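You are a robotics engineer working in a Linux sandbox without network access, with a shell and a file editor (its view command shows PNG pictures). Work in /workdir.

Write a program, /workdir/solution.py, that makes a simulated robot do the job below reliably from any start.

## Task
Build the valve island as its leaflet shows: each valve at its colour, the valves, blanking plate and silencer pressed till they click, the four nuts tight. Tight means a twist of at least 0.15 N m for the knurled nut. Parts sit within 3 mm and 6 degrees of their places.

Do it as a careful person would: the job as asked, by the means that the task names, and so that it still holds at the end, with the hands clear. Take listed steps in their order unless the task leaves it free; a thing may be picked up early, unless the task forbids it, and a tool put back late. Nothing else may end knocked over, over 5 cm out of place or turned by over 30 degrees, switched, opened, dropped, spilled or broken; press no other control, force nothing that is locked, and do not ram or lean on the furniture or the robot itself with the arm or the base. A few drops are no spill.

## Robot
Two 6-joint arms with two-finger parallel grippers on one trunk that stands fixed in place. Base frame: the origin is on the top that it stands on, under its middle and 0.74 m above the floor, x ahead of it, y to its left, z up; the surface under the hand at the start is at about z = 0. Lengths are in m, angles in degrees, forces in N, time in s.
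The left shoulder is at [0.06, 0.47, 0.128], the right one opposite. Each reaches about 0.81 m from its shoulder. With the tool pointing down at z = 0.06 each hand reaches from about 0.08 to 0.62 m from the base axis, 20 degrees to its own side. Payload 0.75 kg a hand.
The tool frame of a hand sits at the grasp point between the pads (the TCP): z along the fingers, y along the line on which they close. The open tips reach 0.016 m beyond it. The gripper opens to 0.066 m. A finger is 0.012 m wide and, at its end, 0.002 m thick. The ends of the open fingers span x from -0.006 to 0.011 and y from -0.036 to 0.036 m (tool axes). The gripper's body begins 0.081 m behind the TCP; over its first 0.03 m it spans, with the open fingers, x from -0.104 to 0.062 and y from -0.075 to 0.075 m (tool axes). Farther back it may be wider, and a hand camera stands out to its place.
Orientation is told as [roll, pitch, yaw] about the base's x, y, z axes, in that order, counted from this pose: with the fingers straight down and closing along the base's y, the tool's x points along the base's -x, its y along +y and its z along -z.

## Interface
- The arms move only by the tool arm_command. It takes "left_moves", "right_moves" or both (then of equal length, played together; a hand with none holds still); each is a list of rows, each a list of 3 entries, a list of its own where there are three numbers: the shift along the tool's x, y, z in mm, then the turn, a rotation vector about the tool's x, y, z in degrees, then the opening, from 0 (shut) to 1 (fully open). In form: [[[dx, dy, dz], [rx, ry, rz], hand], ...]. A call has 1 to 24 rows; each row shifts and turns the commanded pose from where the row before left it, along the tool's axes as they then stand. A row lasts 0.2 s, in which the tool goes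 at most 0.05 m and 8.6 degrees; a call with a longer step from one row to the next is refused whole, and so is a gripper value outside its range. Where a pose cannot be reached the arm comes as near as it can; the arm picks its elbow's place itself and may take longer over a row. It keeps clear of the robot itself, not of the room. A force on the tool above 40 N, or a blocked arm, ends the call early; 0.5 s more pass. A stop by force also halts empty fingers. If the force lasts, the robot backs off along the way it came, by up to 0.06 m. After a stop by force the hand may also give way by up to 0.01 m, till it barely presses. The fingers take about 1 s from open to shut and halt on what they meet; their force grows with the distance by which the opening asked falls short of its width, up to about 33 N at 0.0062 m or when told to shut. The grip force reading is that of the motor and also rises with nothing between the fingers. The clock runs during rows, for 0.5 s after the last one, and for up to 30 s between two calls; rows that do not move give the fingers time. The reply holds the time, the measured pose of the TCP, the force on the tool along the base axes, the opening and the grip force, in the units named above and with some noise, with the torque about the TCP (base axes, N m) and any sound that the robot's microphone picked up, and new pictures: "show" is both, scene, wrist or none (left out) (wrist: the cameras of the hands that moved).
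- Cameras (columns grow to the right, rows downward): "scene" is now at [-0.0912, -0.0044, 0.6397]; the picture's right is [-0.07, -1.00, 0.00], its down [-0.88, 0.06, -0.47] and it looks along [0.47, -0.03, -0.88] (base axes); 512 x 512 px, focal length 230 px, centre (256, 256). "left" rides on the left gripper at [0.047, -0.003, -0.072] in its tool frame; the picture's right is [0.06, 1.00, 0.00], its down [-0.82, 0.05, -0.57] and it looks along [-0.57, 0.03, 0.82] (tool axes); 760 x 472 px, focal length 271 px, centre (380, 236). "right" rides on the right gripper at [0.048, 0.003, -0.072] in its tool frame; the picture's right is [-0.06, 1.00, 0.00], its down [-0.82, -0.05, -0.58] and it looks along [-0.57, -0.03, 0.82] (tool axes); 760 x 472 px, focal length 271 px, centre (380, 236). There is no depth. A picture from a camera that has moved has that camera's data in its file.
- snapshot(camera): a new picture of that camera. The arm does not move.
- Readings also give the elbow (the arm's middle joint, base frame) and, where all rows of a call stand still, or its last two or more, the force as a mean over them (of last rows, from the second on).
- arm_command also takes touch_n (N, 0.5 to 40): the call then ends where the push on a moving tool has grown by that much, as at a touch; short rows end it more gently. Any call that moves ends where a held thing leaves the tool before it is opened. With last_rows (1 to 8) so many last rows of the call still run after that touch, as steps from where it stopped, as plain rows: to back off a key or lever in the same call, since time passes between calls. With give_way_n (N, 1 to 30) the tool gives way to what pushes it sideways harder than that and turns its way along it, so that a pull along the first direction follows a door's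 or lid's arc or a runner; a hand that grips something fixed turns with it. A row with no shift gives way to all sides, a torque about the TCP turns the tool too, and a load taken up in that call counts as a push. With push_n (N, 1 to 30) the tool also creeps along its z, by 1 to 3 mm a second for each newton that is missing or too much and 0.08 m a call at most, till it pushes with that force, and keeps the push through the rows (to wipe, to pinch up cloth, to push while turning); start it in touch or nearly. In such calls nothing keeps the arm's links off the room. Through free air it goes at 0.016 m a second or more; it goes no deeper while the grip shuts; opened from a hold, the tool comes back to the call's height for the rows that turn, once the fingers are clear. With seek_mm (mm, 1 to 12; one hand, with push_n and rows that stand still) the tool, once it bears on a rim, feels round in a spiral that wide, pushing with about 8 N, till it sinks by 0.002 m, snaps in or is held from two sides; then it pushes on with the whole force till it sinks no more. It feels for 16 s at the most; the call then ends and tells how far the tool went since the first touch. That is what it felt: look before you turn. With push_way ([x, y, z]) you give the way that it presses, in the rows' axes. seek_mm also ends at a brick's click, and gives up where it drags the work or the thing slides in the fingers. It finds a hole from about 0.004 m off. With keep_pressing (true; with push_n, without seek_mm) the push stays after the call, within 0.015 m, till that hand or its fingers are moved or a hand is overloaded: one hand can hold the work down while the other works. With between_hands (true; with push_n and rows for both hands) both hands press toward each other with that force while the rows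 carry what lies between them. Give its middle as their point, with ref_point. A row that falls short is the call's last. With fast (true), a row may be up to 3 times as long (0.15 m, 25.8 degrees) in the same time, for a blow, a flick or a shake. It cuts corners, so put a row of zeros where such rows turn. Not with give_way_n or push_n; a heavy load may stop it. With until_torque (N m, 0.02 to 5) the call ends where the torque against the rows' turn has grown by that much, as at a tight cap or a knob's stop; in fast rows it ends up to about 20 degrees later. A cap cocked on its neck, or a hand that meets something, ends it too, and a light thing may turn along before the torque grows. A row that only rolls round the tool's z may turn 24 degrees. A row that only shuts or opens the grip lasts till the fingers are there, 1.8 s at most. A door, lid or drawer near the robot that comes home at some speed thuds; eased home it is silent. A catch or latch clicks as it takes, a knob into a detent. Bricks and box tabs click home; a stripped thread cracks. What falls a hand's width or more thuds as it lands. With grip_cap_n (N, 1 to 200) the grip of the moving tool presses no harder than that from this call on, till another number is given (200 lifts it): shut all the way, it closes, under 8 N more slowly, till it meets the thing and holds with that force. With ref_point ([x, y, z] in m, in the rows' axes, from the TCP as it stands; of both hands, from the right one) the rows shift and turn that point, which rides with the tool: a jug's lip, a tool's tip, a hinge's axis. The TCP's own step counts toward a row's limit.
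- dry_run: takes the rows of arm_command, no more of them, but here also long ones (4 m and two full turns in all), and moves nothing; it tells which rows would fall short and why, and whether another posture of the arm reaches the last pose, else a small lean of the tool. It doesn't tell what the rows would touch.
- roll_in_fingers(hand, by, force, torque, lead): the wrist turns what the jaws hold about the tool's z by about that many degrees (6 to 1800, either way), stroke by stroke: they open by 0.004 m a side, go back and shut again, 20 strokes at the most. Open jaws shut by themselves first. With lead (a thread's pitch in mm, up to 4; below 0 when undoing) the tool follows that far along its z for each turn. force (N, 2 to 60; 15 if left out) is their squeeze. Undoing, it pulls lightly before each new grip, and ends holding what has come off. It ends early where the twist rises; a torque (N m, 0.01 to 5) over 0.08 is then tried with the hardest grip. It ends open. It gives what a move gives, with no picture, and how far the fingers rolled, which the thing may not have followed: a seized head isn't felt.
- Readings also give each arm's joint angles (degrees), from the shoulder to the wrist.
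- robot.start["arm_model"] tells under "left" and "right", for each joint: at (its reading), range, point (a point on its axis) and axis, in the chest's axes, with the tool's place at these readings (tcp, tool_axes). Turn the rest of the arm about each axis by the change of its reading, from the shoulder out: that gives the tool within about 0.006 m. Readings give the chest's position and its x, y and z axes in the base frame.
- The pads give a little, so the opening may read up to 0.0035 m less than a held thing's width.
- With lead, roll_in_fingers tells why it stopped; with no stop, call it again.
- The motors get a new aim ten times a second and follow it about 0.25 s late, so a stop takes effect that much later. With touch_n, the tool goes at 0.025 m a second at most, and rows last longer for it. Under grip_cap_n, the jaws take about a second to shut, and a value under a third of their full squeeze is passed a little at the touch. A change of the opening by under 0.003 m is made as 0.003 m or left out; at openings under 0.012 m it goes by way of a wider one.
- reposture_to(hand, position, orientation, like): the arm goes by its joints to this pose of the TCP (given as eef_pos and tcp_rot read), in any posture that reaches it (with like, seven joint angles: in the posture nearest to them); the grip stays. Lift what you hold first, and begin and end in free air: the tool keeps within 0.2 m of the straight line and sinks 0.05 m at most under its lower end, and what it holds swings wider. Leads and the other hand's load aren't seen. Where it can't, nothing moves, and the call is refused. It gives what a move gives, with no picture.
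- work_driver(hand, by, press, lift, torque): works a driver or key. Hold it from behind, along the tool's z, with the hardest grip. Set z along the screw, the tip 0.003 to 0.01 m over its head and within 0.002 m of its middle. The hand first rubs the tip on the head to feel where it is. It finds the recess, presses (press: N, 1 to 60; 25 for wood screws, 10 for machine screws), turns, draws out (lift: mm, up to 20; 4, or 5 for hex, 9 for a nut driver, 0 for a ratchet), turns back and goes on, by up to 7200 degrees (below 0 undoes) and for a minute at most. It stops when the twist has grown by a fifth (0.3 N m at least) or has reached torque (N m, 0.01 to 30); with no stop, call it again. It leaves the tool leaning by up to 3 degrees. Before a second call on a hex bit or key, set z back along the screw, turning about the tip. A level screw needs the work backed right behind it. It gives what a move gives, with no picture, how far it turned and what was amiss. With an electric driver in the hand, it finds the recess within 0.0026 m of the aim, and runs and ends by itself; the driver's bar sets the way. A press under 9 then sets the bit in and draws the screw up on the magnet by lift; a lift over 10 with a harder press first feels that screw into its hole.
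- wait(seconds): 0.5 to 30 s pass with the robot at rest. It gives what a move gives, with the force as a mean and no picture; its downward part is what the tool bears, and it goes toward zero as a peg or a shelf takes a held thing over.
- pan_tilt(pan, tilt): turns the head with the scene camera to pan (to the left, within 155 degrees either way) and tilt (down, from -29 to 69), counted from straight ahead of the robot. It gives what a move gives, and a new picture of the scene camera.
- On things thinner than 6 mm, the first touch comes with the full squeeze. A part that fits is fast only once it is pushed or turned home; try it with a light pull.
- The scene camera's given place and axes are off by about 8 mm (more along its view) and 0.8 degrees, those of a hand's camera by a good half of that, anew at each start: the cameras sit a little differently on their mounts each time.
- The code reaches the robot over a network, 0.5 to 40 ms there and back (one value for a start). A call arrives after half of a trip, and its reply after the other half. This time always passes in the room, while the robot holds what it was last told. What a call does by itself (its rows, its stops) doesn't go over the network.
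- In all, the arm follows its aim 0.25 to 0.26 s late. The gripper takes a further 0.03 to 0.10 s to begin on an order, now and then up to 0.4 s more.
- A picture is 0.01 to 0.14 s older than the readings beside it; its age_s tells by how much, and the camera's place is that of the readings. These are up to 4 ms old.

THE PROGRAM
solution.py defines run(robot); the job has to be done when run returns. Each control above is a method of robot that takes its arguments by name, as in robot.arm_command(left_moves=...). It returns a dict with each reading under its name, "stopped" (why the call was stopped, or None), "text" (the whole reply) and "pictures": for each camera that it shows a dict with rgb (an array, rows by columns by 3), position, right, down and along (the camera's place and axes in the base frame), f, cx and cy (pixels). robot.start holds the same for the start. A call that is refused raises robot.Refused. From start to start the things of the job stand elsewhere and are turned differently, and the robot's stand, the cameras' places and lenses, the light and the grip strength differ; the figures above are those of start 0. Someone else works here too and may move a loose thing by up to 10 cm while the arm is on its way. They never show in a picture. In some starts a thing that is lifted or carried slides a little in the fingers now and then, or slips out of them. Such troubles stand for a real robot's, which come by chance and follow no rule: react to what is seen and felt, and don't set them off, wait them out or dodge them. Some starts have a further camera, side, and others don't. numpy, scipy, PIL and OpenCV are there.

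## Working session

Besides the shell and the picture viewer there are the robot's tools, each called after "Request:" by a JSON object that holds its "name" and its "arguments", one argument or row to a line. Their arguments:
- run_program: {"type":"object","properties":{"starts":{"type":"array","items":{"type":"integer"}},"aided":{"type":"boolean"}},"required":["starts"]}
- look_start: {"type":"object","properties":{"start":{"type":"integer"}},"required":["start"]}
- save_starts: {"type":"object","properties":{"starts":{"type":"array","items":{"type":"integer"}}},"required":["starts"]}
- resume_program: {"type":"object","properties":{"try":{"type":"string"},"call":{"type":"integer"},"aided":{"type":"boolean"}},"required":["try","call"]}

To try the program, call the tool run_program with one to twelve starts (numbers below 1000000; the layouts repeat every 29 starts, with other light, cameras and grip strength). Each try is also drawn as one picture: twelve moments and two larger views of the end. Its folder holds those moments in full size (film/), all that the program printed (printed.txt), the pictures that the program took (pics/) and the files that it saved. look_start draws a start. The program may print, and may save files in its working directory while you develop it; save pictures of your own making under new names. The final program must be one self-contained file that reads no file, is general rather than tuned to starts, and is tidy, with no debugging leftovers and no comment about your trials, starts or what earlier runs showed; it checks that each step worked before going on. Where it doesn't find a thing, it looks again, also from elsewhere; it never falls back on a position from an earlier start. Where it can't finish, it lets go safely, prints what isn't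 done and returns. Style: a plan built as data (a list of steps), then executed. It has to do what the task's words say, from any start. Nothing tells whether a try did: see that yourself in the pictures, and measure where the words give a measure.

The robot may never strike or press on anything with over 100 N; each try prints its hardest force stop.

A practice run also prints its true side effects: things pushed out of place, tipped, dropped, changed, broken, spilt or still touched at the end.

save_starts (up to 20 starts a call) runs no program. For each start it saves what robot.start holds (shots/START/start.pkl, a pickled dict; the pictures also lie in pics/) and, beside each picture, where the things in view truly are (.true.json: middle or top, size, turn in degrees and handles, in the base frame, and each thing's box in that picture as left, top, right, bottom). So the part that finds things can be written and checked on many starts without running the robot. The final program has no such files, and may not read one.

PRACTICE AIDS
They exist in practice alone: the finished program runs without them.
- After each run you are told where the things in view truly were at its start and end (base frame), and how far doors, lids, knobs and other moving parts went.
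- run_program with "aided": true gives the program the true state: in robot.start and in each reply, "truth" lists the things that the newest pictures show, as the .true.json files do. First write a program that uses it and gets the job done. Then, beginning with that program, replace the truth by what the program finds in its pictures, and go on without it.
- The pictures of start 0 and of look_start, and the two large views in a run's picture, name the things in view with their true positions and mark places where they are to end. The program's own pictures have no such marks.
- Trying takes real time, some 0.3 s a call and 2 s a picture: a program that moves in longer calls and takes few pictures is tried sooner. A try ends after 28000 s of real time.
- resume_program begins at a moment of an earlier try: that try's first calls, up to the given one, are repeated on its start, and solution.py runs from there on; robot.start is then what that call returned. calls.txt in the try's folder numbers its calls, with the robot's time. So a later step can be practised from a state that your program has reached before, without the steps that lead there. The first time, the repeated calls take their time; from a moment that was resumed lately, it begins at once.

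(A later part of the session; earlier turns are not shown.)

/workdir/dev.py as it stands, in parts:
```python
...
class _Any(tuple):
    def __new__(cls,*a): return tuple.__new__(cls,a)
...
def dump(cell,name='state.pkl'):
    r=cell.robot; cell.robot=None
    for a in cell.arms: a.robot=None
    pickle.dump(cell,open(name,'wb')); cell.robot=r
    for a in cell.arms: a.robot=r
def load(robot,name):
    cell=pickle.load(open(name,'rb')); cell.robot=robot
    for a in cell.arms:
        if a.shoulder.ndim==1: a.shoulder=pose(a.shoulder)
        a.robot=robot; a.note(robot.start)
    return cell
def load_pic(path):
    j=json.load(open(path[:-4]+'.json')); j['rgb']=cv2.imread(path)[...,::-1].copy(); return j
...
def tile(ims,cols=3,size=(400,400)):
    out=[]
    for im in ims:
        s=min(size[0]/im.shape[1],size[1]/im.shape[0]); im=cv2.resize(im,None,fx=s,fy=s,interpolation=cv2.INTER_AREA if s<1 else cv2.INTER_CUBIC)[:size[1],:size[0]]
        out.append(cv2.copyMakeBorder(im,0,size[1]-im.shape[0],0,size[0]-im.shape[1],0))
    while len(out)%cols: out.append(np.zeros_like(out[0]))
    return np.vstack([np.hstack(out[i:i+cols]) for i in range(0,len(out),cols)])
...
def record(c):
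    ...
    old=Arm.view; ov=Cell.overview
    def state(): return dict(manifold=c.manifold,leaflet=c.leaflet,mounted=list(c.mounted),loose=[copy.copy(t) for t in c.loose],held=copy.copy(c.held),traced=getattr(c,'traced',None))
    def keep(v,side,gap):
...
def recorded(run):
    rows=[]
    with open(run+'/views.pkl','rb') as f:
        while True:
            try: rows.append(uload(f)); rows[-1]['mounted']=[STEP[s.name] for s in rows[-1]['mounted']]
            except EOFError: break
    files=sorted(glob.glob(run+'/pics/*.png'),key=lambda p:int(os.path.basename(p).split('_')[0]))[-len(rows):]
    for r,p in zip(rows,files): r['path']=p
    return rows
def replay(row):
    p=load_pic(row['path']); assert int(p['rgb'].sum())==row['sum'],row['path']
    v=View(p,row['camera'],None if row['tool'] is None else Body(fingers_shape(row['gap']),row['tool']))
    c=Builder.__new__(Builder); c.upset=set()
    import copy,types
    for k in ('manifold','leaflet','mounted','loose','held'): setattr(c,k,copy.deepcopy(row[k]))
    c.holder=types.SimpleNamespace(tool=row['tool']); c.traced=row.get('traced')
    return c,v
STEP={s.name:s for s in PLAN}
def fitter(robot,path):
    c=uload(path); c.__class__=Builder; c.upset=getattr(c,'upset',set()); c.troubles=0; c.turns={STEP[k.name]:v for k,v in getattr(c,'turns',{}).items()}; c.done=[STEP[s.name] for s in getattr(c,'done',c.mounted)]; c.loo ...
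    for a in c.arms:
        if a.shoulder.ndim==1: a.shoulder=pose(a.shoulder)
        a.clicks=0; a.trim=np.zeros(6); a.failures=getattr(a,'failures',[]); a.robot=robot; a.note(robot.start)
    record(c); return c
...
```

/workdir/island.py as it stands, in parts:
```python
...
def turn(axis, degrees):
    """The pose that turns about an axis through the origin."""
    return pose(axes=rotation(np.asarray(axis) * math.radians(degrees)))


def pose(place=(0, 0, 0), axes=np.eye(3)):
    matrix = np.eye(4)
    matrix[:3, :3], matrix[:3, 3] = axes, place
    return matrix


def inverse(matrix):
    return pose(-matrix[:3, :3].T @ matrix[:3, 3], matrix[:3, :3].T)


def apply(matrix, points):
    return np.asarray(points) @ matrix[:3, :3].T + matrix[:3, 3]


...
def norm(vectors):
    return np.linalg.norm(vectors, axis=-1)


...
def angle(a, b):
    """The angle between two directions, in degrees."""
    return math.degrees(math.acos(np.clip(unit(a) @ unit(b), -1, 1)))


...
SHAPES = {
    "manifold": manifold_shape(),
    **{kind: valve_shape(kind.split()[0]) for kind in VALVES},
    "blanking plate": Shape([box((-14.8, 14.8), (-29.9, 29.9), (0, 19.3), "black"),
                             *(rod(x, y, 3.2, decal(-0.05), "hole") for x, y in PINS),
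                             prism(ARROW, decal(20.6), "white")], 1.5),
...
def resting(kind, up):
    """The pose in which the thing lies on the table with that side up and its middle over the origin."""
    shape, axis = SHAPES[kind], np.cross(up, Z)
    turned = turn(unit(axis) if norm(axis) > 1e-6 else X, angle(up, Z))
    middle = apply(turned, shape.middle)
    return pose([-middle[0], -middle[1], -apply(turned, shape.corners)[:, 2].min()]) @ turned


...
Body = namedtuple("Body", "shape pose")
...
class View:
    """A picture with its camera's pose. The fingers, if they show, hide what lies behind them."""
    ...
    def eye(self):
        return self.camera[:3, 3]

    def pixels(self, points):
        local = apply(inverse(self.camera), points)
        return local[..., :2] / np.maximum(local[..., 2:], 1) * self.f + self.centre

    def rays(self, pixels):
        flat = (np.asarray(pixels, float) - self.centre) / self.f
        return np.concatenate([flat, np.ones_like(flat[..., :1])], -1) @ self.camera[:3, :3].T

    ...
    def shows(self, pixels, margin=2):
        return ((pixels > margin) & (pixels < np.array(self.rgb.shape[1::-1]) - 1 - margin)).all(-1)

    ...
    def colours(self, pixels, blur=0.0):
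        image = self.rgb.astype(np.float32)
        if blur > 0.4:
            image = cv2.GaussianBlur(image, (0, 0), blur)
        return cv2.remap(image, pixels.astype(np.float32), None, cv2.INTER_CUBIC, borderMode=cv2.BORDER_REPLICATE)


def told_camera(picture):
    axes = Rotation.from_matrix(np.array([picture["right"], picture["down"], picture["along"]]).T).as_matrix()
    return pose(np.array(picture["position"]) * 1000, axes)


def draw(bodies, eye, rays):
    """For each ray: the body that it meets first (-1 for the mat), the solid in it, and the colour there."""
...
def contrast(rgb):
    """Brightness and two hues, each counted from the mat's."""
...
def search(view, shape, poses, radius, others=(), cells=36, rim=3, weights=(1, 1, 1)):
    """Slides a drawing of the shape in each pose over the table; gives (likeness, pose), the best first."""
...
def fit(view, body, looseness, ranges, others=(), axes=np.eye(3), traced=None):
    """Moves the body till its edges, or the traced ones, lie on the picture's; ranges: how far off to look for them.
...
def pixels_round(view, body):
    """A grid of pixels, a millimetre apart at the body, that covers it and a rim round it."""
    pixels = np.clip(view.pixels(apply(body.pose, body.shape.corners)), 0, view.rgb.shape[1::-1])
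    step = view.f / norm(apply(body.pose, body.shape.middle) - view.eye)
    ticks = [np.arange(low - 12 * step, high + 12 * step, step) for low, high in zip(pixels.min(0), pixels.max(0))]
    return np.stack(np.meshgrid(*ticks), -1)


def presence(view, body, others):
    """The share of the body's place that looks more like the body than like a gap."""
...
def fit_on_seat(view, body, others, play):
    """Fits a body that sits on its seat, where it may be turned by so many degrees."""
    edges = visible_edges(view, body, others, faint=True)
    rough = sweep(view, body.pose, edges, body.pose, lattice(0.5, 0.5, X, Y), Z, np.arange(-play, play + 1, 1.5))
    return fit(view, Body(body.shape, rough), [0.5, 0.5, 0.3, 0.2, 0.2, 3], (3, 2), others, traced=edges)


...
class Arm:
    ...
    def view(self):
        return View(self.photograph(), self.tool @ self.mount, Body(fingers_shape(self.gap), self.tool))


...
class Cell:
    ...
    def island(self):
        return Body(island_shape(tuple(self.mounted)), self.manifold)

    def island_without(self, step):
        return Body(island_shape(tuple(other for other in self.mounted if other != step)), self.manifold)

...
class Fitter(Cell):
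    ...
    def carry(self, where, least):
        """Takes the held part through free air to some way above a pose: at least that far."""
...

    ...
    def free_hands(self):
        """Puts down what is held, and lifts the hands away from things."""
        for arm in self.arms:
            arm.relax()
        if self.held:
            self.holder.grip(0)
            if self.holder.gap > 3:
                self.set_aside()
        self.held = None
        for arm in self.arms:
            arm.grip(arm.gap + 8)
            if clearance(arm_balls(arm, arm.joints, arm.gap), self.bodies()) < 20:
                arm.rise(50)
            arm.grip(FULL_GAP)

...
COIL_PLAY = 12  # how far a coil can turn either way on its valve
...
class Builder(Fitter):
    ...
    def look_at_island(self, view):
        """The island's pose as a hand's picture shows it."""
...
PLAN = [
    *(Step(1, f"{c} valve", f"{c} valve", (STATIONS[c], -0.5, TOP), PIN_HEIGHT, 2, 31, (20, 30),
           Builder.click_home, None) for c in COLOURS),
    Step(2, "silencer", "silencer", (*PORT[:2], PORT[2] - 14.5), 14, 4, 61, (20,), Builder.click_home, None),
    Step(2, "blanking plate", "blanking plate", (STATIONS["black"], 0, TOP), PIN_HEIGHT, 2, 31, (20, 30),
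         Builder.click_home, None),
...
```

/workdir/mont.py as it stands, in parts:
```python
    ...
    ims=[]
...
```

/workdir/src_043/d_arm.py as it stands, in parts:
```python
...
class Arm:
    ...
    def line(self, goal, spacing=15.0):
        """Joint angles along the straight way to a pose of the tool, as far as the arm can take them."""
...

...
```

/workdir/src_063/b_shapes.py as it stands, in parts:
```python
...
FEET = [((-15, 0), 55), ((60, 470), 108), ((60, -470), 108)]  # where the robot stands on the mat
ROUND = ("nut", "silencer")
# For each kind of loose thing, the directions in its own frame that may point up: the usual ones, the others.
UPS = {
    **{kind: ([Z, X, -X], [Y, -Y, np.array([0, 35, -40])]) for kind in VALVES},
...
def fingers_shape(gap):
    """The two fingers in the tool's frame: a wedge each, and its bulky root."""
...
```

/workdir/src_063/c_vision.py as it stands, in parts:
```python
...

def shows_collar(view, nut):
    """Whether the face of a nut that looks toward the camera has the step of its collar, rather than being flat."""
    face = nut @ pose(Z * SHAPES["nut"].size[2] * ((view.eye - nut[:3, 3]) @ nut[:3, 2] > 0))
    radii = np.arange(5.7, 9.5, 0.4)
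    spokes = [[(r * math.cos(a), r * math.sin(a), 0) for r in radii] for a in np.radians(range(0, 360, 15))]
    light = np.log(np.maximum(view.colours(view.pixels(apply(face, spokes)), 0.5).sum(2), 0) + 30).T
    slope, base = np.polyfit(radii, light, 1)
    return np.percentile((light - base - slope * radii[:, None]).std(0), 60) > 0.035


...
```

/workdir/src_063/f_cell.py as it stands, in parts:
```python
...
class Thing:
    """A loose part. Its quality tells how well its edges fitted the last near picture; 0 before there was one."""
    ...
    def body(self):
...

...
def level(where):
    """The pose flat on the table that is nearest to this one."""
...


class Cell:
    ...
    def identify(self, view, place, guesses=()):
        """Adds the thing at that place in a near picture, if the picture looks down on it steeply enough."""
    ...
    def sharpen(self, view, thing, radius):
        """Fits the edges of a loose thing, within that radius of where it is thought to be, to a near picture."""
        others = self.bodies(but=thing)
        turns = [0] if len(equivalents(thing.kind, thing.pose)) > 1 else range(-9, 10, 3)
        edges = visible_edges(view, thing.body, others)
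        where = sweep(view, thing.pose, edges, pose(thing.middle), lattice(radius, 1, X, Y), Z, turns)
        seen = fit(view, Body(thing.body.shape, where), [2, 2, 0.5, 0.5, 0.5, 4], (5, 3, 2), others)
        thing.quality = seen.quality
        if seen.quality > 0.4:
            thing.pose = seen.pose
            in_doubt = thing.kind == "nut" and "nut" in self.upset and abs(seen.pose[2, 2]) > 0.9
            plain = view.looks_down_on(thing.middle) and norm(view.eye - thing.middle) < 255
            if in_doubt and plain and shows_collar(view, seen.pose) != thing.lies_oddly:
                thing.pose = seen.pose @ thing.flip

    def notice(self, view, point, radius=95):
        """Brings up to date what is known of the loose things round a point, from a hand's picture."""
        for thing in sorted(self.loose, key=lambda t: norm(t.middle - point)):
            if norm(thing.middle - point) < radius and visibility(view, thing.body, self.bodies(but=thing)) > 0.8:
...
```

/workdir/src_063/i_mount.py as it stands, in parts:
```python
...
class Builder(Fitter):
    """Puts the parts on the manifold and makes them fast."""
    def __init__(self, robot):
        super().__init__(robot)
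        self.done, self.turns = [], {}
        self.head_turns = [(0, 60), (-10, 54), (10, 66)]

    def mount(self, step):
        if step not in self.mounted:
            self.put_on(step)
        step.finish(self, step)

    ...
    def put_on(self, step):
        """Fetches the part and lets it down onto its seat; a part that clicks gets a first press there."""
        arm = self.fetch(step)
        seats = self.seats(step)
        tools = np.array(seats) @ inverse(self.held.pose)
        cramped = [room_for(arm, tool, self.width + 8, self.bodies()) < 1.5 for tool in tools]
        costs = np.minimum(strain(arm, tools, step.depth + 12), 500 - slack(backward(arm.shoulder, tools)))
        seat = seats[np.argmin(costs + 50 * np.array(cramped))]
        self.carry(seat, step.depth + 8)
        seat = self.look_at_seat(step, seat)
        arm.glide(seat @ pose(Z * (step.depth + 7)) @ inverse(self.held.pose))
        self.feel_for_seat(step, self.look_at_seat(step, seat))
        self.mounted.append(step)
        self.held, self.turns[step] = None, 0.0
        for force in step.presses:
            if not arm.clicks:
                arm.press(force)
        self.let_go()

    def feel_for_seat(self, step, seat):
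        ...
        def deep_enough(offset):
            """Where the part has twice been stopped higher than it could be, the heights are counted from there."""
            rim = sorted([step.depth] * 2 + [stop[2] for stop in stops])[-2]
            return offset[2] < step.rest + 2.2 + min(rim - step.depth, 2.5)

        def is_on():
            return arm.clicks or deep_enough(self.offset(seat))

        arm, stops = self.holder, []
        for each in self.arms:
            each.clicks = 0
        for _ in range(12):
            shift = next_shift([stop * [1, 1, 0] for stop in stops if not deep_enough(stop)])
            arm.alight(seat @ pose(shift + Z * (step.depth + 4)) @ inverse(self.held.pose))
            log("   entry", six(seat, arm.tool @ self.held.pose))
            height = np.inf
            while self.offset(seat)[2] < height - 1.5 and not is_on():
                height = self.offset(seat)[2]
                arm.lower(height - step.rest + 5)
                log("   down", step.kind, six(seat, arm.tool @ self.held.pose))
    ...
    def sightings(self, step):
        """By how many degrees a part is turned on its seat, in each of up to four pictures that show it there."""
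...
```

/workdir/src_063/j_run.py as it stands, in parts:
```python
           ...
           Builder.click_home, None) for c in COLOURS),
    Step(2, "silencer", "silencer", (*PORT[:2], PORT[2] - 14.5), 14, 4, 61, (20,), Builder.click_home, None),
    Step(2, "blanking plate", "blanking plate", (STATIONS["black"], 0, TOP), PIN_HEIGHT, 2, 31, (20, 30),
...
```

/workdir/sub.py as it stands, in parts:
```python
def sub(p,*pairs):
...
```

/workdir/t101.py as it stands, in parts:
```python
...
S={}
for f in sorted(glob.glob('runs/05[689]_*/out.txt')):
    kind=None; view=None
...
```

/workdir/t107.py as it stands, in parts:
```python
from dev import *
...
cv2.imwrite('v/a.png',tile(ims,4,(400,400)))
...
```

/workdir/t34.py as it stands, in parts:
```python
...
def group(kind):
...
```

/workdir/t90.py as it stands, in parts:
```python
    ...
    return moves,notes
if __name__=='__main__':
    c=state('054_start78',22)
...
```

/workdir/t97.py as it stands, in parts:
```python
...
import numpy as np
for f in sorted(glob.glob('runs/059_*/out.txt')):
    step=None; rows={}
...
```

```bash
cd /workdir && cat > t106.py <<'E'
from dev import *
def mark_strength(view, body, others):
    shape, where = body
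    grid = pixels_round(view, body)
    met, solid, paints = draw([body, *others, *view.hiding], view.eye, view.rays(grid).reshape(-1, 3))
    own = view.shows(grid).ravel() & (met == 0)
    mark = own & (solid == len(shape.solids) - 1)
    ring = own & ~mark & (cv2.dilate(mark.reshape(grid.shape[:2]).astype(np.uint8), np.ones((7, 7))).ravel() > 0)
    if mark.sum() < 4 or ring.sum() < 4: return None, mark.sum()
    seen = contrast(view.colours(grid, 0.5).reshape(-1, 3)); drawn = contrast(paints)
    want = np.median(drawn[mark], 0) - np.median(drawn[ring], 0)
    got = np.median(seen[mark], 0) - np.median(seen[ring], 0)
    return got @ want / (want @ want), mark.sum()
out=[]
for run in sorted(glob.glob('runs/05[0-9]_*')+glob.glob('runs/062_*')):
    if not os.path.exists(run+'/views.pkl'): continue
    try: rows=recorded(run)
    except Exception as e: print(run,e); continue
    for i,(r,n) in enumerate(zip(rows,rows[1:])):
        if r['side']=='scene': continue
        ts=[t for t in n['loose'] if t.kind in('coil','blanking plate') and t.quality>0.5 and not any(o.kind==t.kind and np.allclose(o.pose,t.pose) for o in r['loose'])]
        if not ts: continue
        try: c,v=replay(r)
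        except AssertionError: continue
        for t in ts:
            if norm(t.middle-v.eye)>340: continue
            s,k=mark_strength(v,t.body,[c.island]+[o.body for o in n['loose'] if o is not t])
            out.append((run,i,t.kind,s,k,norm(t.middle-v.eye),t.quality,t.pose[2,2]))
pickle.dump(out,open('marks.pkl','wb'))
for kind in ('coil','blanking plate'):
    o=[x for x in out if x[2]==kind]; s=[x for x in o if x[3] is not None]
    print(kind,len(o),len(s),np.percentile([x[3] for x in s],[0,1,5,25,50,95]))
    for x in sorted(s,key=lambda x:x[3])[:15]: print(x[0][5:],x[1],np.round(x[3:],2))
E
time python t106.py
```

```text
coil 414 414 [0.05 0.21 0.42 0.6  0.7  0.94]
062_start109 75 [  0.05  25.   182.19   0.67   1.  ]
062_start109 74 [  0.06  25.   205.4    0.65   1.  ]
058_start98 63 [  0.1   51.   180.06   0.54   1.  ]
059_start101 67 [  0.17  53.   191.65   0.66   1.  ]
050_start60 65 [  0.2   61.   157.85   0.56   1.  ]
058_start93 67 [  0.24  43.   167.52   0.68   1.  ]
058_start91 87 [  0.25  39.   180.8    0.66   1.  ]
058_start96 88 [  0.26  27.   149.29   0.79   1.  ]
051_start74 77 [  0.26  26.   215.75   0.78   1.  ]
062_start112 75 [  0.28  28.   193.53   0.83   1.  ]
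059_start102 99 [  0.28  37.   157.3    0.76   1.  ]
059_start104 81 [  0.29  39.   185.65   0.69   1.  ]
059_start102 75 [  0.3   65.   190.19   0.61   1.  ]
058_start95 102 [  0.31  24.   160.06   0.83   1.  ]
059_start101 102 [  0.33  29.   197.38   0.78   1.  ]
blanking plate 184 167 [-0.23 -0.03 -0.01  0.    0.71  1.1 ]
059_start105 262 [ -0.23  55.   244.34   0.9    1.  ]
059_start105 279 [ -0.05  21.   170.04   0.59  -0.  ]
059_start105 175 [ -0.02 158.   168.     0.56   1.  ]
059_start105 92 [ -0.01 169.   231.     0.5    1.  ]
059_start105 232 [ -0.01  91.   260.29   0.76   1.  ]
059_start105 198 [ -0.01 114.   196.07   0.63   1.  ]
059_start105 171 [ -0.01  98.   193.71   0.72   1.  ]
059_start105 343 [ -0.01  72.   267.49   0.87   1.  ]
059_start105 247 [ -0.01 115.   192.7    0.63   1.  ]
059_start105 297 [ -0.01 145.   194.65   0.66   1.  ]
059_start105 332 [ -0.01  96.   195.41   0.71   1.  ]
059_start105 250 [ -0.01 104.   236.03   0.73   1.  ]
059_start105 117 [ -0.01 102.   196.9    0.68   1.  ]
059_start105 308 [ -0.01 115.   195.5    0.63   1.  ]
059_start105 383 [ -0.01 102.   198.29   0.71   1.  ]
real	0m33.419s
user	0m30.792s
sys	0m1.231s
```

```bash
cd /workdir && cat > t107.py <<'E'
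from dev import *
out=pickle.load(open('marks.pkl','rb'))
s=sorted([x for x in out if x[2]=='coil' and x[3] is not None],key=lambda x:x[3])[:12]
ims=[]
for x in s:
    rows=recorded(x[0]); r,n=rows[x[1]],rows[x[1]+1]; c,v=replay(r)
    t=min([t for t in n['loose'] if t.kind=='coil'],key=lambda t:abs(norm(t.middle-v.eye)-x[5]))
    px=v.pixels(t.middle).astype(int); lo=np.maximum(px-55,0)
    im=np.ascontiguousarray(v.rgb[lo[1]:lo[1]+110,lo[0]:lo[0]+110,::-1]); im=cv2.resize(im,None,fx=4,fy=4,interpolation=cv2.INTER_CUBIC)
    q=(v.pixels(apply(t.pose,np.array([0,19.9,25.5])))-lo+.5)*4; cv2.circle(im,tuple(q.astype(int)),2,(255,0,255),-1)
    cv2.putText(im,f"{x[0][-8:]} {x[3]:.2f}",(5,20),0,.6,(0,255,255),2); ims.append(im)
cv2.imwrite('v/a.png',tile(ims,4,(400,400)))
s=[x for x in out if x[2]=='blanking plate' and x[3] is not None and '059_start105' not in x[0]]
for x in sorted(s,key=lambda x:x[3])[:10]: print(x[0][5:],x[1],np.round(x[3:],2))
E
python t107.py
```

```text
058_start93 71 [  0.25 203.   184.5    0.79   1.  ]
059_start106 82 [  0.47 142.   162.4    0.68   1.  ]
051_start65 68 [  0.58 176.   201.95   0.98   1.  ]
050_start60 64 [  0.61 185.   186.41   0.67   1.  ]
062_start109 74 [  0.62 150.   189.8    0.98   1.  ]
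059_start102 70 [  0.63 137.   157.56   0.6    1.  ]
051_start76 65 [  0.65 177.   182.49   1.     1.  ]
062_start113 73 [  0.65 128.   153.9    0.88   1.  ]
050_start61 86 [  0.66 131.   163.92   0.74   1.  ]
062_start109 75 [  0.67 129.   153.18   1.     1.  ]
```

View /workdir/v/a.png

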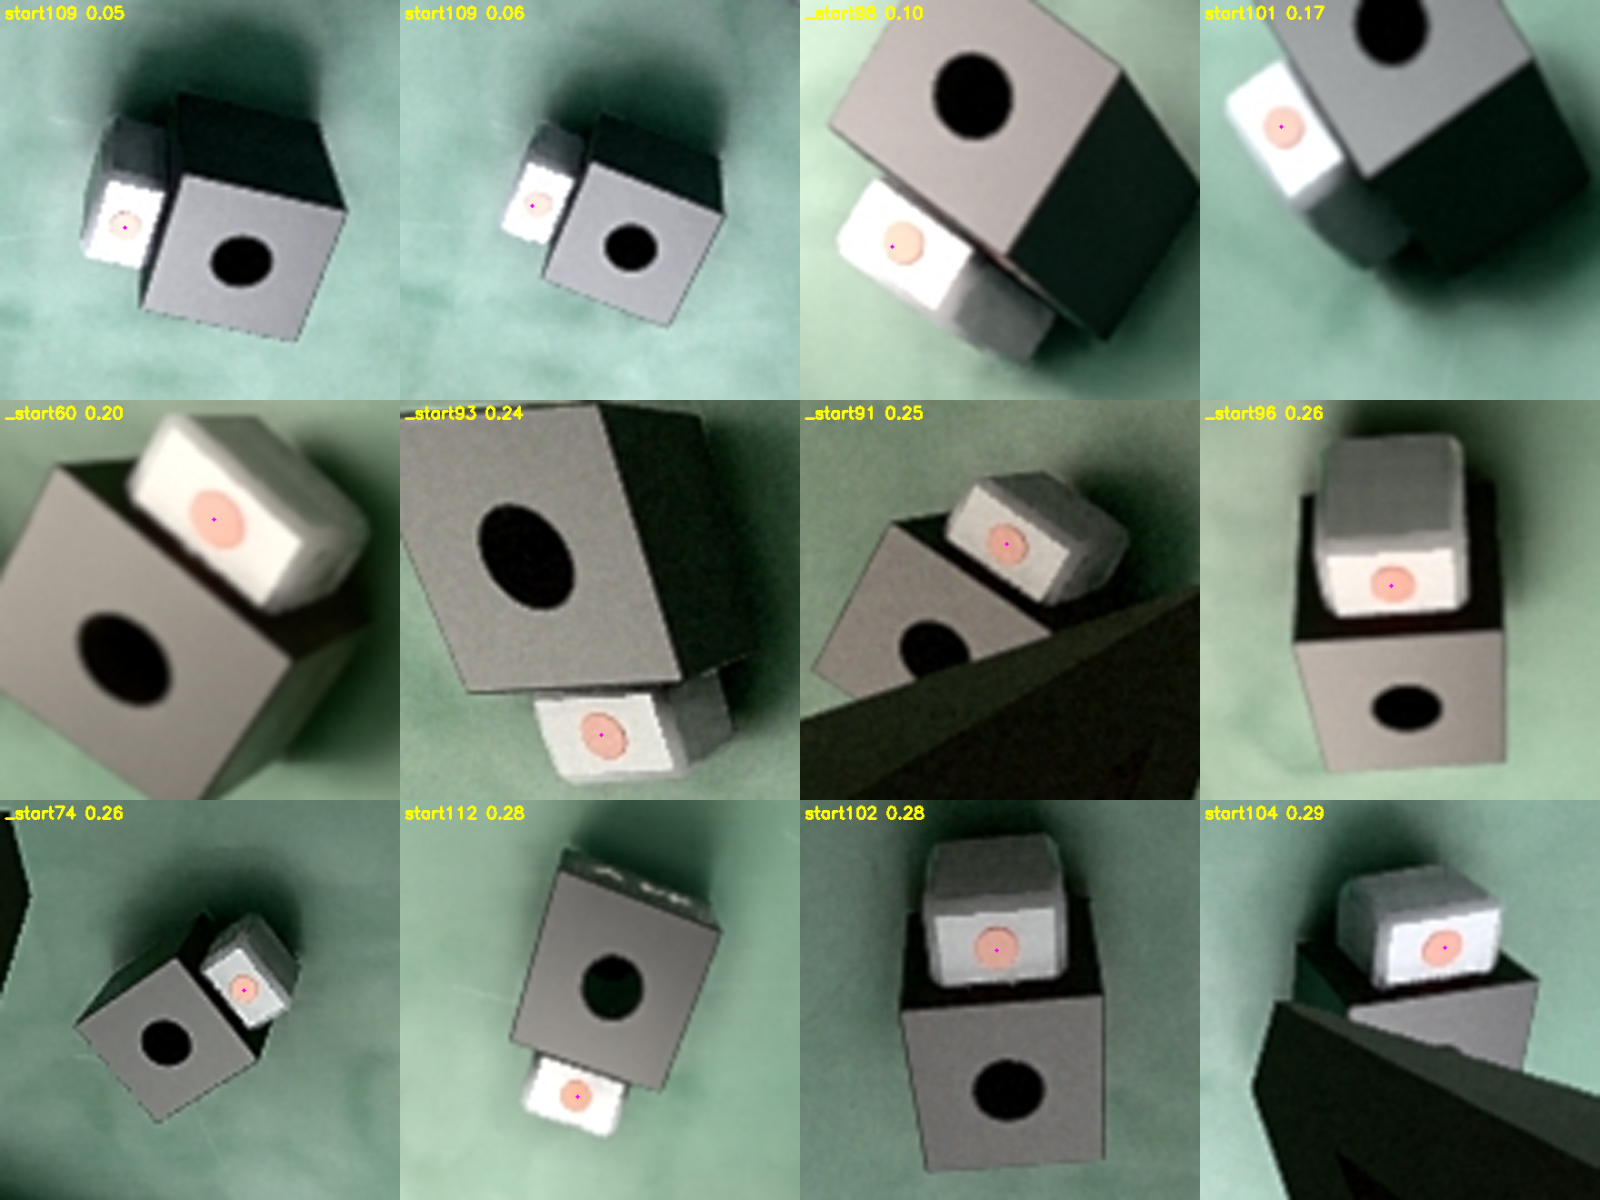

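```bash
cd /workdir && cat > t106.py <<'E'
from dev import *
def mark_strength(view, body, others):
    shape, where = body
    grid = pixels_round(view, body)
    met, solid, paints = draw([body, *others, *view.hiding], view.eye, view.rays(grid).reshape(-1, 3))
    own, last = view.shows(grid).ravel() & (met == 0), len(shape.solids) - 1
    mark = own & (solid == last)
    ring = own & ~mark & (cv2.dilate(mark.reshape(grid.shape[:2]).astype(np.uint8), np.ones((7, 7))).ravel() > 0)
    if mark.sum() < 8 or ring.sum() < 8: return None, mark.sum()
    seen = view.colours(grid, 0.5).reshape(-1, 3)
    want = np.median(paints[mark], 0) - np.median(paints[ring], 0)
    got = np.median(seen[mark], 0) - np.median(seen[ring], 0)
    return got @ want / (want @ want), mark.sum()
if __name__=='__main__':
  out=[]
  for run in sorted(glob.glob('runs/04[3-9]_*')+glob.glob('runs/05[0-9]_*')+glob.glob('runs/06[02]_*')):
    if not os.path.exists(run+'/views.pkl'): continue
    try: rows=recorded(run)
    except Exception as e: print(run,e); continue
    for i,(r,n) in enumerate(zip(rows,rows[1:])):
        if r['side']=='scene': continue
        ts=[t for t in n['loose'] if t.kind in('coil','blanking plate') and t.quality>0.5 and not any(o.kind==t.kind and np.allclose(o.pose,t.pose) for o in r['loose'])]
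        if not ts: continue
        try: c,v=replay(r)
        except AssertionError: continue
        for t in ts:
            if norm(t.middle-v.eye)>340: continue
            s,k=mark_strength(v,t.body,[c.island]+[o.body for o in n['loose'] if o is not t])
            out.append((run,i,t.kind,s,k,norm(t.middle-v.eye),t.quality,t.pose[2,2]))
  pickle.dump(out,open('marks.pkl','wb'))
  for kind in ('coil','blanking plate'):
    o=[x for x in out if x[2]==kind and '059_start105' not in x[0]]; s=[x for x in o if x[3] is not None]
    print(kind,len(o),len(s),np.percentile([x[3] for x in s],[0,1,5,25,50,95]))
    for x in sorted(s,key=lambda x:x[3])[:10]: print(x[0][5:],x[1],np.round(x[3:],2))
  print('105',np.sort([x[3] for x in out if x[2]=='blanking plate' and '059_start105' in x[0] and x[3] is not None]).round(2))
  for n in (423,447,449,451):
    p=load_pic(f'runs/063_start122/pics/{n}_left.png'); v=View(p,told_camera(p))
    ray=v.rays(np.array([[378.,150 if n!=447 else 105]]))[0]; place=v.eye+ray*(20-v.eye[2])/ray[2]
    poses=[pose(place*[1,1,0])@turn(Z,y)@resting('coil',Z) for y in range(0,360,10)]
    l,w=search(v,SHAPES['coil'],poses,30,[],44,5,(.4,1,1))[0]
    f=fit(v,Body(SHAPES['coil'],w),[4,4,8,3,3,4],(8,5,3,2))
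    print(n,round(l,2),round(f.quality,2),mark_strength(v,Body(SHAPES['coil'],f.pose),[]))
E
time python t106.py
```

```text
coil 573 568 [0.   0.27 0.5  0.65 0.74 0.96]
045_start21 64 [  0.    37.   199.57   0.51   1.  ]
062_start109 75 [  0.1   25.   182.19   0.67   1.  ]
062_start109 74 [  0.12  25.   205.4    0.65   1.  ]
058_start98 63 [  0.2   51.   180.06   0.54   1.  ]
050_start60 65 [  0.23  61.   157.85   0.56   1.  ]
059_start101 67 [  0.26  53.   191.65   0.66   1.  ]
058_start91 87 [  0.28  39.   180.8    0.66   1.  ]
059_start102 99 [  0.3   37.   157.3    0.76   1.  ]
058_start93 67 [  0.3   43.   167.52   0.68   1.  ]
058_start96 88 [  0.32  27.   149.29   0.79   1.  ]
blanking plate 133 130 [-0.11 -0.    0.79  0.99  1.06  1.21]
045_start6 55 [ -0.11 123.   202.24   0.54   1.  ]
046_start6 52 [ -0.   139.   192.57   0.6    1.  ]
046_start6 52 [  0.   106.   214.83   0.58   1.  ]
044_start6 44 [  0.1  135.   193.01   0.59   1.  ]
058_start93 71 [  0.48 203.   184.5    0.79   1.  ]
046_start6 72 [  0.5  214.   175.74   0.81   1.  ]
059_start106 82 [  0.78 142.   162.4    0.68   1.  ]
059_start102 70 [  0.81 137.   157.56   0.6    1.  ]
044_start3 76 [  0.84 142.   148.65   0.73   1.  ]
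046_start15 75 [  0.87 134.   158.3    0.64   1.  ]
105 [-0.14 -0.09 -0.02 -0.01 -0.01 -0.01 -0.01 -0.01 -0.01 -0.01 -0.01 -0.01 -0.   -0.   -0.   -0.   -0.   -0.   -0.   -0.   -0.   -0.   -0.   -0.   -0.   -0.   -0.   -0.   -0.    0.    0.    0.    0.
  0.    0.    0.    0.    0.    0.    0.    0.    0.    0.    0.    0.    0.    0.    0.    0.    0.    0.    0.    0.    0.    0.    0.    0.    0.    0.    0.    0.01  0.01  0.01  0.01  0.01  0.01
  0.01  0.07  0.12  1.01  1.07]
423 0.73 0.78 (np.float32(0.8945745), np.int64(38))
447 0.74 0.88 (np.float32(0.0001318877), np.int64(31))
449 0.76 0.76 (np.float32(0.008060788), np.int64(27))
451 0.74 0.58 (np.float32(0.026406089), np.int64(21))
real	0m43.285s
user	0m40.794s
sys	0m1.135s
```

```bash
cd /workdir && cat > t108.py <<'E'
from dev import *
import random
random.seed(int(sys.argv[1])); out=[]
runs=sorted(glob.glob('runs/05[689]_*')+glob.glob('runs/062_*'))[int(sys.argv[1])::2]
for run in runs:
    if not os.path.exists(run+'/views.pkl'): continue
    rows=recorded(run); cand=[]
    for i,r in enumerate(rows):
        if r['side']=='scene' or r['held'] is not None or i<22: continue
        names=[s.name for s in r['mounted']]
        for s in PLAN:
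            if s.name not in names and (s.after is None or s.after in names):
                p=apply(r['manifold'],s.seat); eye=r['camera'][:3,3]
                if angle(eye-p,Z)<35 and 120<norm(eye-p)<270 and angle(p-eye,r['camera'][:3,2])<45: cand.append((i,s))
    random.shuffle(cand); per={}
    for i,s in cand:
        k=s.kind.split()[-1]
        if per.get(k,0)>=5: continue
        per[k]=per.get(k,0)+1
        c,v=replay(rows[i])
        try: island=c.look_at_island(v)
        except Trouble: continue
        seat,others=island@pose(s.seat),[c.island_without(s)._replace(pose=island)]; shape=SHAPES[s.kind]
        seen=fit_on_seat(v,Body(shape,seat),others,COIL_PLAY*(s.kind=='coil'))
        out.append((k,seen.quality,presence(v,Body(shape,seen.pose),others),run,i,s.name))
pickle.dump(out,open(f'empty{sys.argv[1]}.pkl','wb'))
E
(python t108.py 0 & python t108.py 1; wait); python - <<'E'
import pickle,numpy as np
o=pickle.load(open('empty0.pkl','rb'))+pickle.load(open('empty1.pkl','rb'))
for k in sorted({x[0] for x in o}):
    s=sorted([x for x in o if x[0]==k],key=lambda x:-(x[1]+x[2]))
    print(k,len(s),[(round(float(x[1]),2),round(float(x[2]),2),x[3][-8:],x[4]) for x in s[:5]])
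E
```

```text
coil 156 [(0.55, 0.21, 'start109', 108), (0.37, 0.38, 'start100', 85), (0.57, 0.15, 'start109', 110), (0.6, 0.12, 'start100', 85), (0.45, 0.24, '_start97', 98)]
nut 160 [(0.58, 0.51, 'start113', 146), (0.41, 0.62, 'start114', 159), (1.0, 0.01, '_start81', 150), (1.0, 0.01, 'start104', 147), (1.0, 0.01, 'start107', 88)]
plate 9 [(0.23, 0.12, 'start105', 500), (0.17, 0.09, 'start105', 181), (0.24, 0.01, 'start105', 159), (0.16, 0.08, 'start105', 494), (0.11, 0.06, 'start104', 72)]
silencer 3 [(0.18, 0.1, 'start104', 66), (0.2, 0.05, 'start101', 66), (0.0, 0.0, '_start93', 71)]
valve 3 [(0.13, 0.01, 'start106', 31), (0.11, 0.0, '_start87', 33), (0.06, 0.0, 'start106', 31)]
```

```bash
cd /workdir && python - <<'E'
from sub import sub
sub('src/c_vision.py',('''def shows_collar(view, nut):''','''def lacks_mark(view, body, others):
    """Whether the mark on top of a body, which is its last solid, would have to show in this picture but doesn't."""
    grid = pixels_round(view, body)
    met, solid, paints = draw([body, *others, *view.hiding], view.eye, view.rays(grid).reshape(-1, 3))
    own = view.shows(grid).ravel() & (met == 0)
    mark = own & (solid == len(body.shape.solids) - 1)
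    ring = own & ~mark & (cv2.dilate(mark.reshape(grid.shape[:2]).astype(np.uint8), np.ones((7, 7))).ravel() > 0)
    if mark.sum() < 8 or ring.sum() < 8:
        return False
    seen, drawn = (np.median(each[mark], 0) - np.median(each[ring], 0)
                   for each in (view.colours(grid, 0.5).reshape(-1, 3), paints))
    return seen @ drawn < 0.07 * (drawn @ drawn)


def shows_collar(view, nut):'''))
sub('src/b_shapes.py',('''ROUND = ("nut", "silencer")
''','''ROUND = ("nut", "silencer")
MARKED = ("coil", "blanking plate")  # only a lamp or an arrow tells which of their sides is up
'''))
sub('src/f_cell.py',('''                thing.pose = seen.pose @ thing.flip

''','''                thing.pose = seen.pose @ thing.flip
            if thing.kind in MARKED and thing.kind in self.upset and lacks_mark(view, thing.body, others):
                thing.quality = 0.3

'''))
sub('src/i_mount.py',('''        self.done, self.turns = [], {}
''','''        self.done, self.begun, self.turns = [], set(), {}
'''),('''        if step not in self.mounted:
            self.put_on(step)
''','''        if step in self.begun and step not in self.mounted and len(list(self.sightings(step))) > 1:
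            self.mounted.append(step)
        if step not in self.mounted:
            self.put_on(step)
'''),('''        self.carry(seat, step.depth + 8)
''','''        self.begun.add(step)
        self.turns[step] = 0.0
        for each in self.arms:
            each.clicks = 0
        self.carry(seat, step.depth + 8)
'''),('''        self.held, self.turns[step] = None, 0.0
''','''        self.held = None
'''),('''        arm, stops = self.holder, []
        for each in self.arms:
            each.clicks = 0
''','''        arm, stops = self.holder, []
'''))
sub('src/j_run.py',('''PORT[2] - 14.5), 14, 4, 61''','''PORT[2] - 14.5), 14, 2, 61''')) if '14, 4, 61' in open('src/j_run.py').read() else sub('src/i_mount.py',('''14, 4, 61''','''14, 2, 61'''))
sub('dev.py',("c.troubles=0; c.turns","c.troubles=0; c.begun={STEP[s.name] for s in getattr(c,'begun',[])}; c.turns"))
E
sh build.sh; cat > t109.py <<'E'
from dev import *
I.log=lambda *a: print(*a)
for n in (423,447,449,451):
    p=load_pic(f'runs/063_start122/pics/{n}_left.png'); cam=told_camera(p)
    v=View(p,cam)
    ray=v.rays(np.array([[378.,150 if n!=447 else 105]]))[0]; place=v.eye+ray*(20-v.eye[2])/ray[2]
    poses=[pose(place*[1,1,0])@turn(Z,y)@resting('coil',Z) for y in range(0,360,10)]
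    l,w=search(v,SHAPES['coil'],poses,30,[],44,5,(.4,1,1))[0]
    f=fit(v,Body(SHAPES['coil'],w),[4,4,8,3,3,4],(8,5,3,2))
    fix=level(f.pose)@inverse(f.pose); tool=fix@cam@inverse(pose([47,-3,-72],np.array([[.06,1,0],[-.82,.05,-.57],[-.57,.03,.82]]).T))
    v=View(p,fix@cam,Body(fingers_shape(66),tool))
    c=Builder.__new__(Builder); c.upset={'coil'}; c.mounted=[]; c.loose=[]; c.held=None; c.manifold=pose([2000,0,0]); c.leaflet=pose([2000,0,0])
    c.identify(v,level(f.pose)[:3,3]); print(n,[(t.kind,t.pose[2,2].round(2),round(t.quality,2)) for t in c.loose])
    c.loose=[Thing('coil',level(f.pose),.8)]; c.notice(v,level(f.pose)[:3,3]); print(n,[(t.kind,t.pose[2,2].round(2),round(t.quality,2)) for t in c.loose])
E
python t109.py
```

```text
   identify [208. -27.   0.] coil [214. -28.  14.] [1.   7.54] 0.76
423 [('coil', np.float64(1.0), np.float64(0.76))]
423 [('coil', np.float64(1.0), np.float64(0.76))]
   identify [222.  -9.   0.] coil [225. -14.  14.] [1.   7.83] 0.93
447 [('coil', np.float64(-1.0), np.float64(0.93))]
   identify [225. -14.   0.] coil [225. -14.  14.] [1.   7.83] 0.93
   identify [ 360. -112.    0.] yellow valve [ 356. -101.   15.] [0.   7.95] 0.27
   identify [320.  46.   0.] yellow valve [354.  62.  36.] [0.   7.58] 0.23
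   identify [ 114. -148.    0.] coil [ 104. -163.   14.] [1.   6.12] 0.51
   identify [314. -58.   0.] silencer [343. -77.   9.] [0.  6.9] 0.46
   identify [320.   6.   0.] green valve [360.  40.  36.] [0.   6.09] 0.18
447 [('coil', np.float64(-1.0), np.float64(0.93)), ('coil', np.float64(0.0), np.float64(0.51))]
   identify [223. -10.   0.] coil [226. -15.  14.] [1.   7.52] 0.81
449 [('coil', np.float64(-1.0), np.float64(0.81))]
   identify [226. -15.   0.] coil [226. -15.  14.] [1.   7.51] 0.81
   identify [324.  50.   0.] yellow valve [353.  52.  15.] [0.   8.32] 0.21
449 [('coil', np.float64(-1.0), np.float64(0.81))]
   identify [226. -12.   0.] coil [229. -17.  14.] [1.   7.22] 0.63
451 [('coil', np.float64(-1.0), np.float64(0.63))]
   identify [229. -17.   0.] coil [229. -17.  14.] [1.   7.23] 0.63
   identify [312. -52.   0.] coil [354. -69.  14.] [0.   6.38] 0.35
451 [('coil', np.float64(-1.0), np.float64(0.63))]
```

```bash
cd /workdir && cat > t110.py <<'E'
from dev import *
ims=[]
for run in sorted(glob.glob('runs/062_*')+glob.glob('runs/059_*'))[:12]:
    rows=recorded(run); r=[x for x in rows if x['side']=='scene'][-1]
    try: c,v=replay(r)
    except AssertionError: continue
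    xs=np.arange(800,440,-1.5); ys=np.arange(720,-720,-1.5)
    grid=np.stack([xs[:,None]+0*ys,ys+0*xs[:,None],0*xs[:,None]+0*ys],-1)
    im=np.ascontiguousarray(np.clip(v.colours(v.pixels(grid)),0,255).astype(np.uint8)[...,::-1])
    for x in (600,630,660,690,720): cv2.line(im,(0,int((800-x)/1.5)),(im.shape[1],int((800-x)/1.5)),(255,0,255) if x==630 else (0,255,255),1)
    for y in range(-600,601,200): cv2.putText(im,str(y),(int((720-y)/1.5),230),0,.4,(0,255,255),1)
    cv2.putText(im,run[-8:],(5,20),0,.6,(0,0,255),2); ims.append(im)
cv2.imwrite('v/a.png',tile(ims,2,(960,240)))
E
python t110.py
```

```text
(no output)
```

View /workdir/v/a.png

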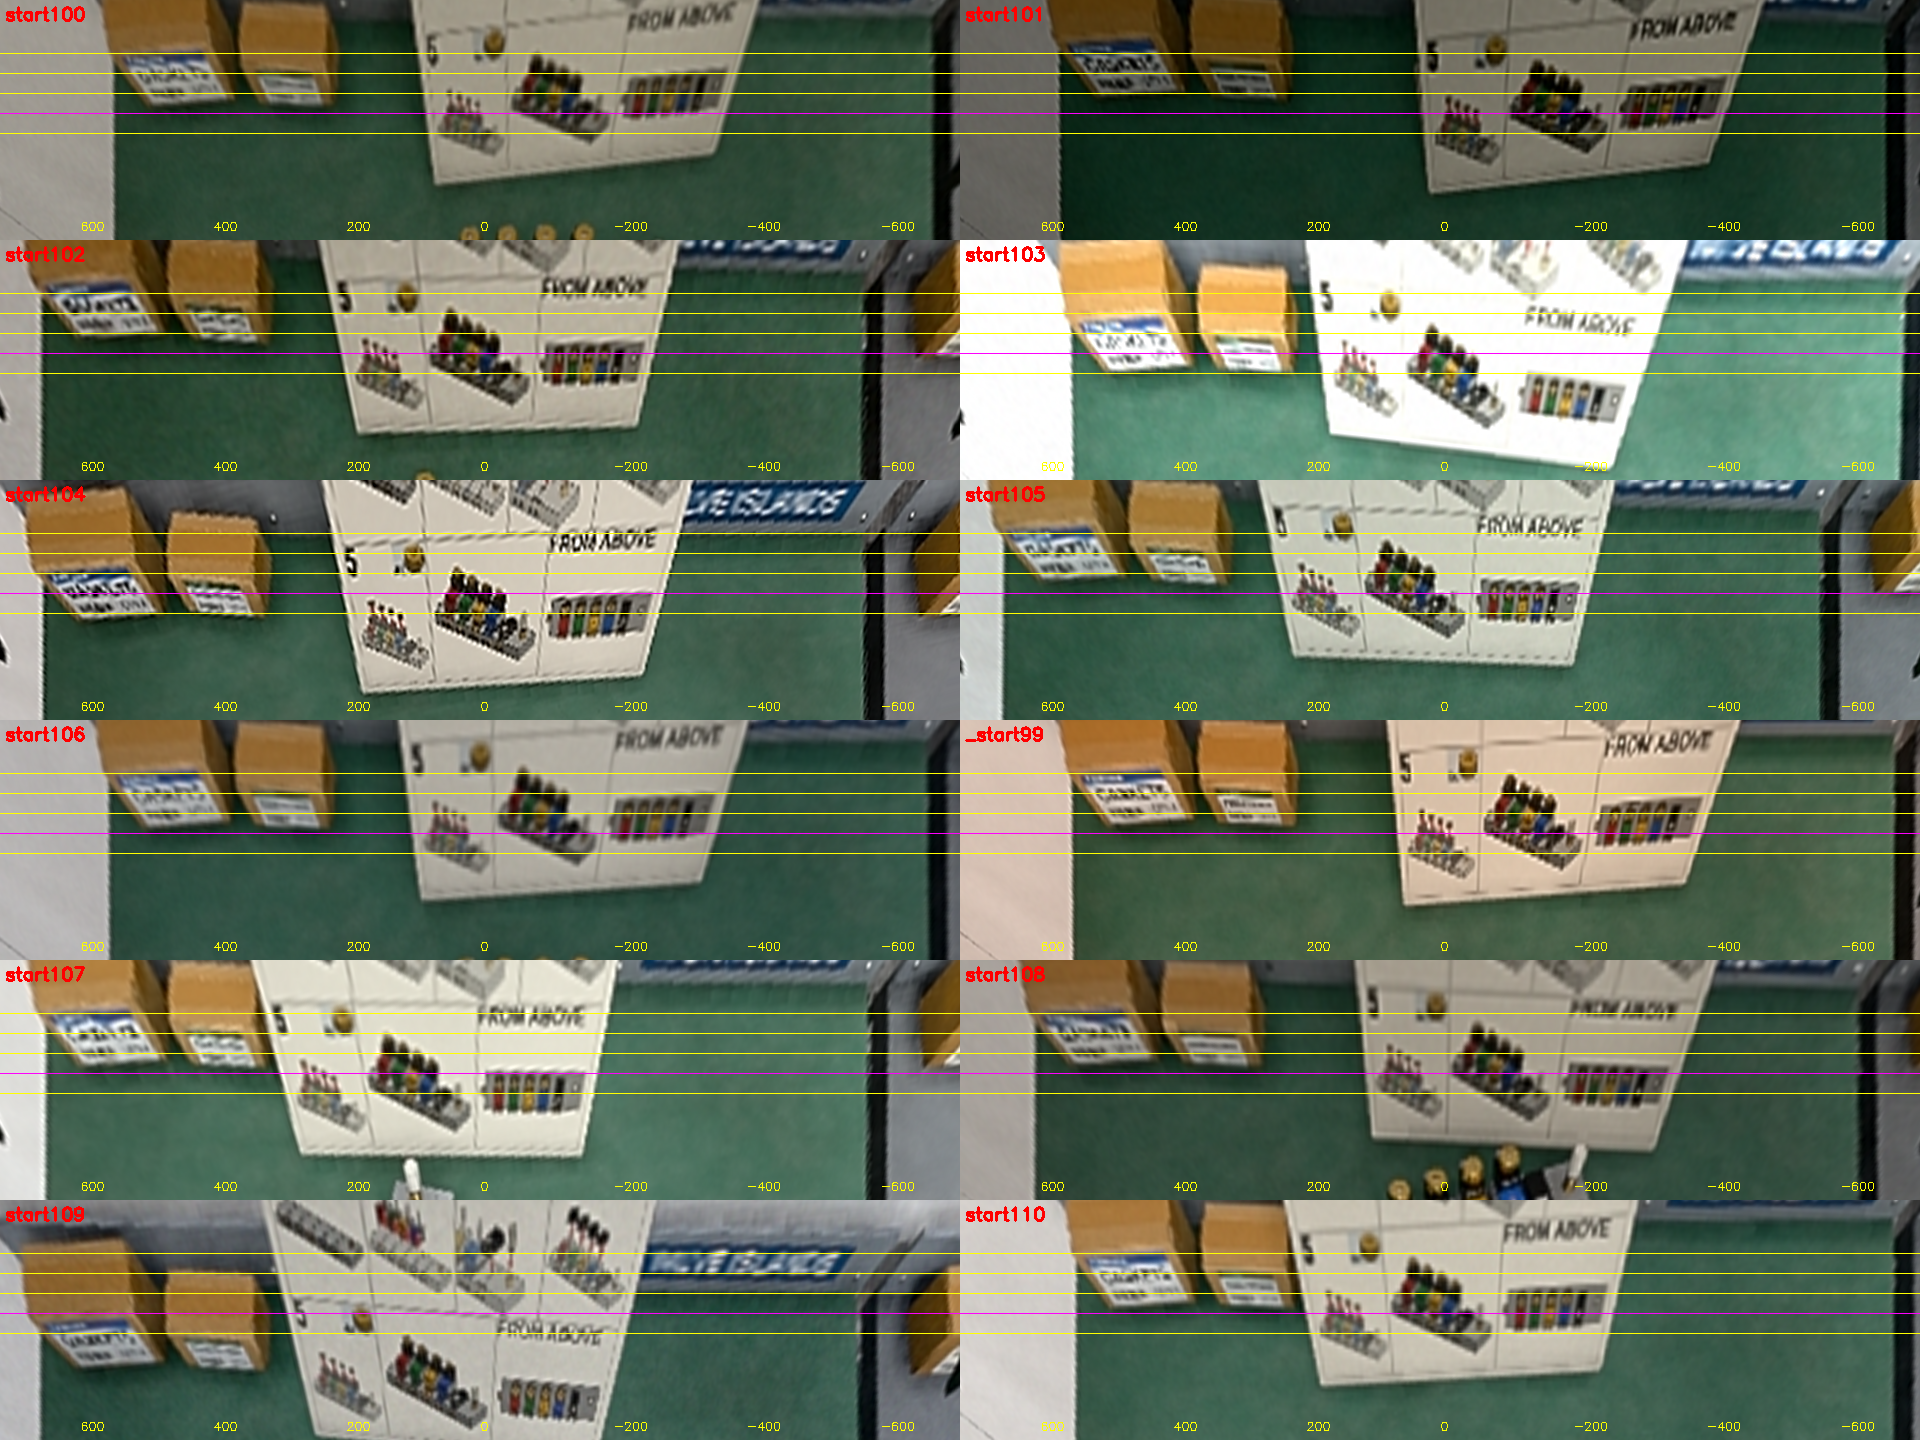

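```bash
cd /workdir && python - <<'E'
import glob,re,numpy as np
n=0; slips={}
for f in sorted(glob.glob('runs/04[3-9]_*/out.txt')+glob.glob('runs/05*/out.txt')+glob.glob('runs/062*/out.txt')):
    L=open(f).read().split('\n'); last=None; n+=1
    for i,l in enumerate(L):
        if l.startswith('move'): last=l
        if l.startswith('TROUBLE') and ('left the tool' in l or "don't hold" in l):
            nxt=[m for m in L[i:] if m.startswith('move')][:1]
            g=lambda s: re.search(r'\[(.*?)\]',s).group(1).split()[:3]
            slips.setdefault(f.split('/')[1],[]).append(f"{l[8:].split(' the ')[0]}:{','.join(g(last))}>{','.join(g(nxt[0])) if nxt else '-'}".replace('.',''))
print(n,len(slips),sum(map(len,slips.values())))
for k,v in slips.items(): print(k,v)
E
for f in runs/063*/printed.txt; do echo $f $(grep -c "left the tool\|don't hold" $f); done
```

```text
67 14 22
044_start6 ['green valve:197,84,15>221,83,15']
045_start12 ['yellow coil:186,-25,14>166,-26,14']
045_start9 ['blue valve:221,100,36>316,74,15', 'green nut:400,145,7>459,326,7']
046_start12 ['yellow coil:186,-25,14>185,79,14', 'yellow coil:197,47,14>158,40,14', 'red nut:467,64,7>477,284,7']
046_start15 ['blue valve:145,249,36>185,248,36']
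050_start61 ['red valve:170,23,36>146,28,36', 'red valve:146,28,36>148,60,15']
050_start63 ['blanking plate:419,-197,10>424,-197,10']
051_start71 ['red nut:355,253,7>335,142,7', 'red nut:335,142,7>512,311,7']
056_start79 ['red nut:385,194,7>311,344,7']
056_start81 ['green valve:340,48,35>390,56,36', 'yellow valve:90,234,15>-36,240,15']
058_start92 ['green coil:316,-243,14>327,-202,14']
059_start105 ['blanking plate:261,-143,11>335,14,15']
059_start106 ['red valve:94,96,36>249,17,15']
062_start109 ['green valve:105,205,15>93,169,36', 'blanking plate:289,-238,11>278,-223,10', 'green coil:121,-217,14>312,-113,14']
runs/063_start115/printed.txt 0
runs/063_start116/printed.txt 0
runs/063_start117/printed.txt 1
runs/063_start118/printed.txt 0
runs/063_start119/printed.txt 0
runs/063_start120/printed.txt 0
runs/063_start121/printed.txt 0
runs/063_start122/printed.txt 3
```

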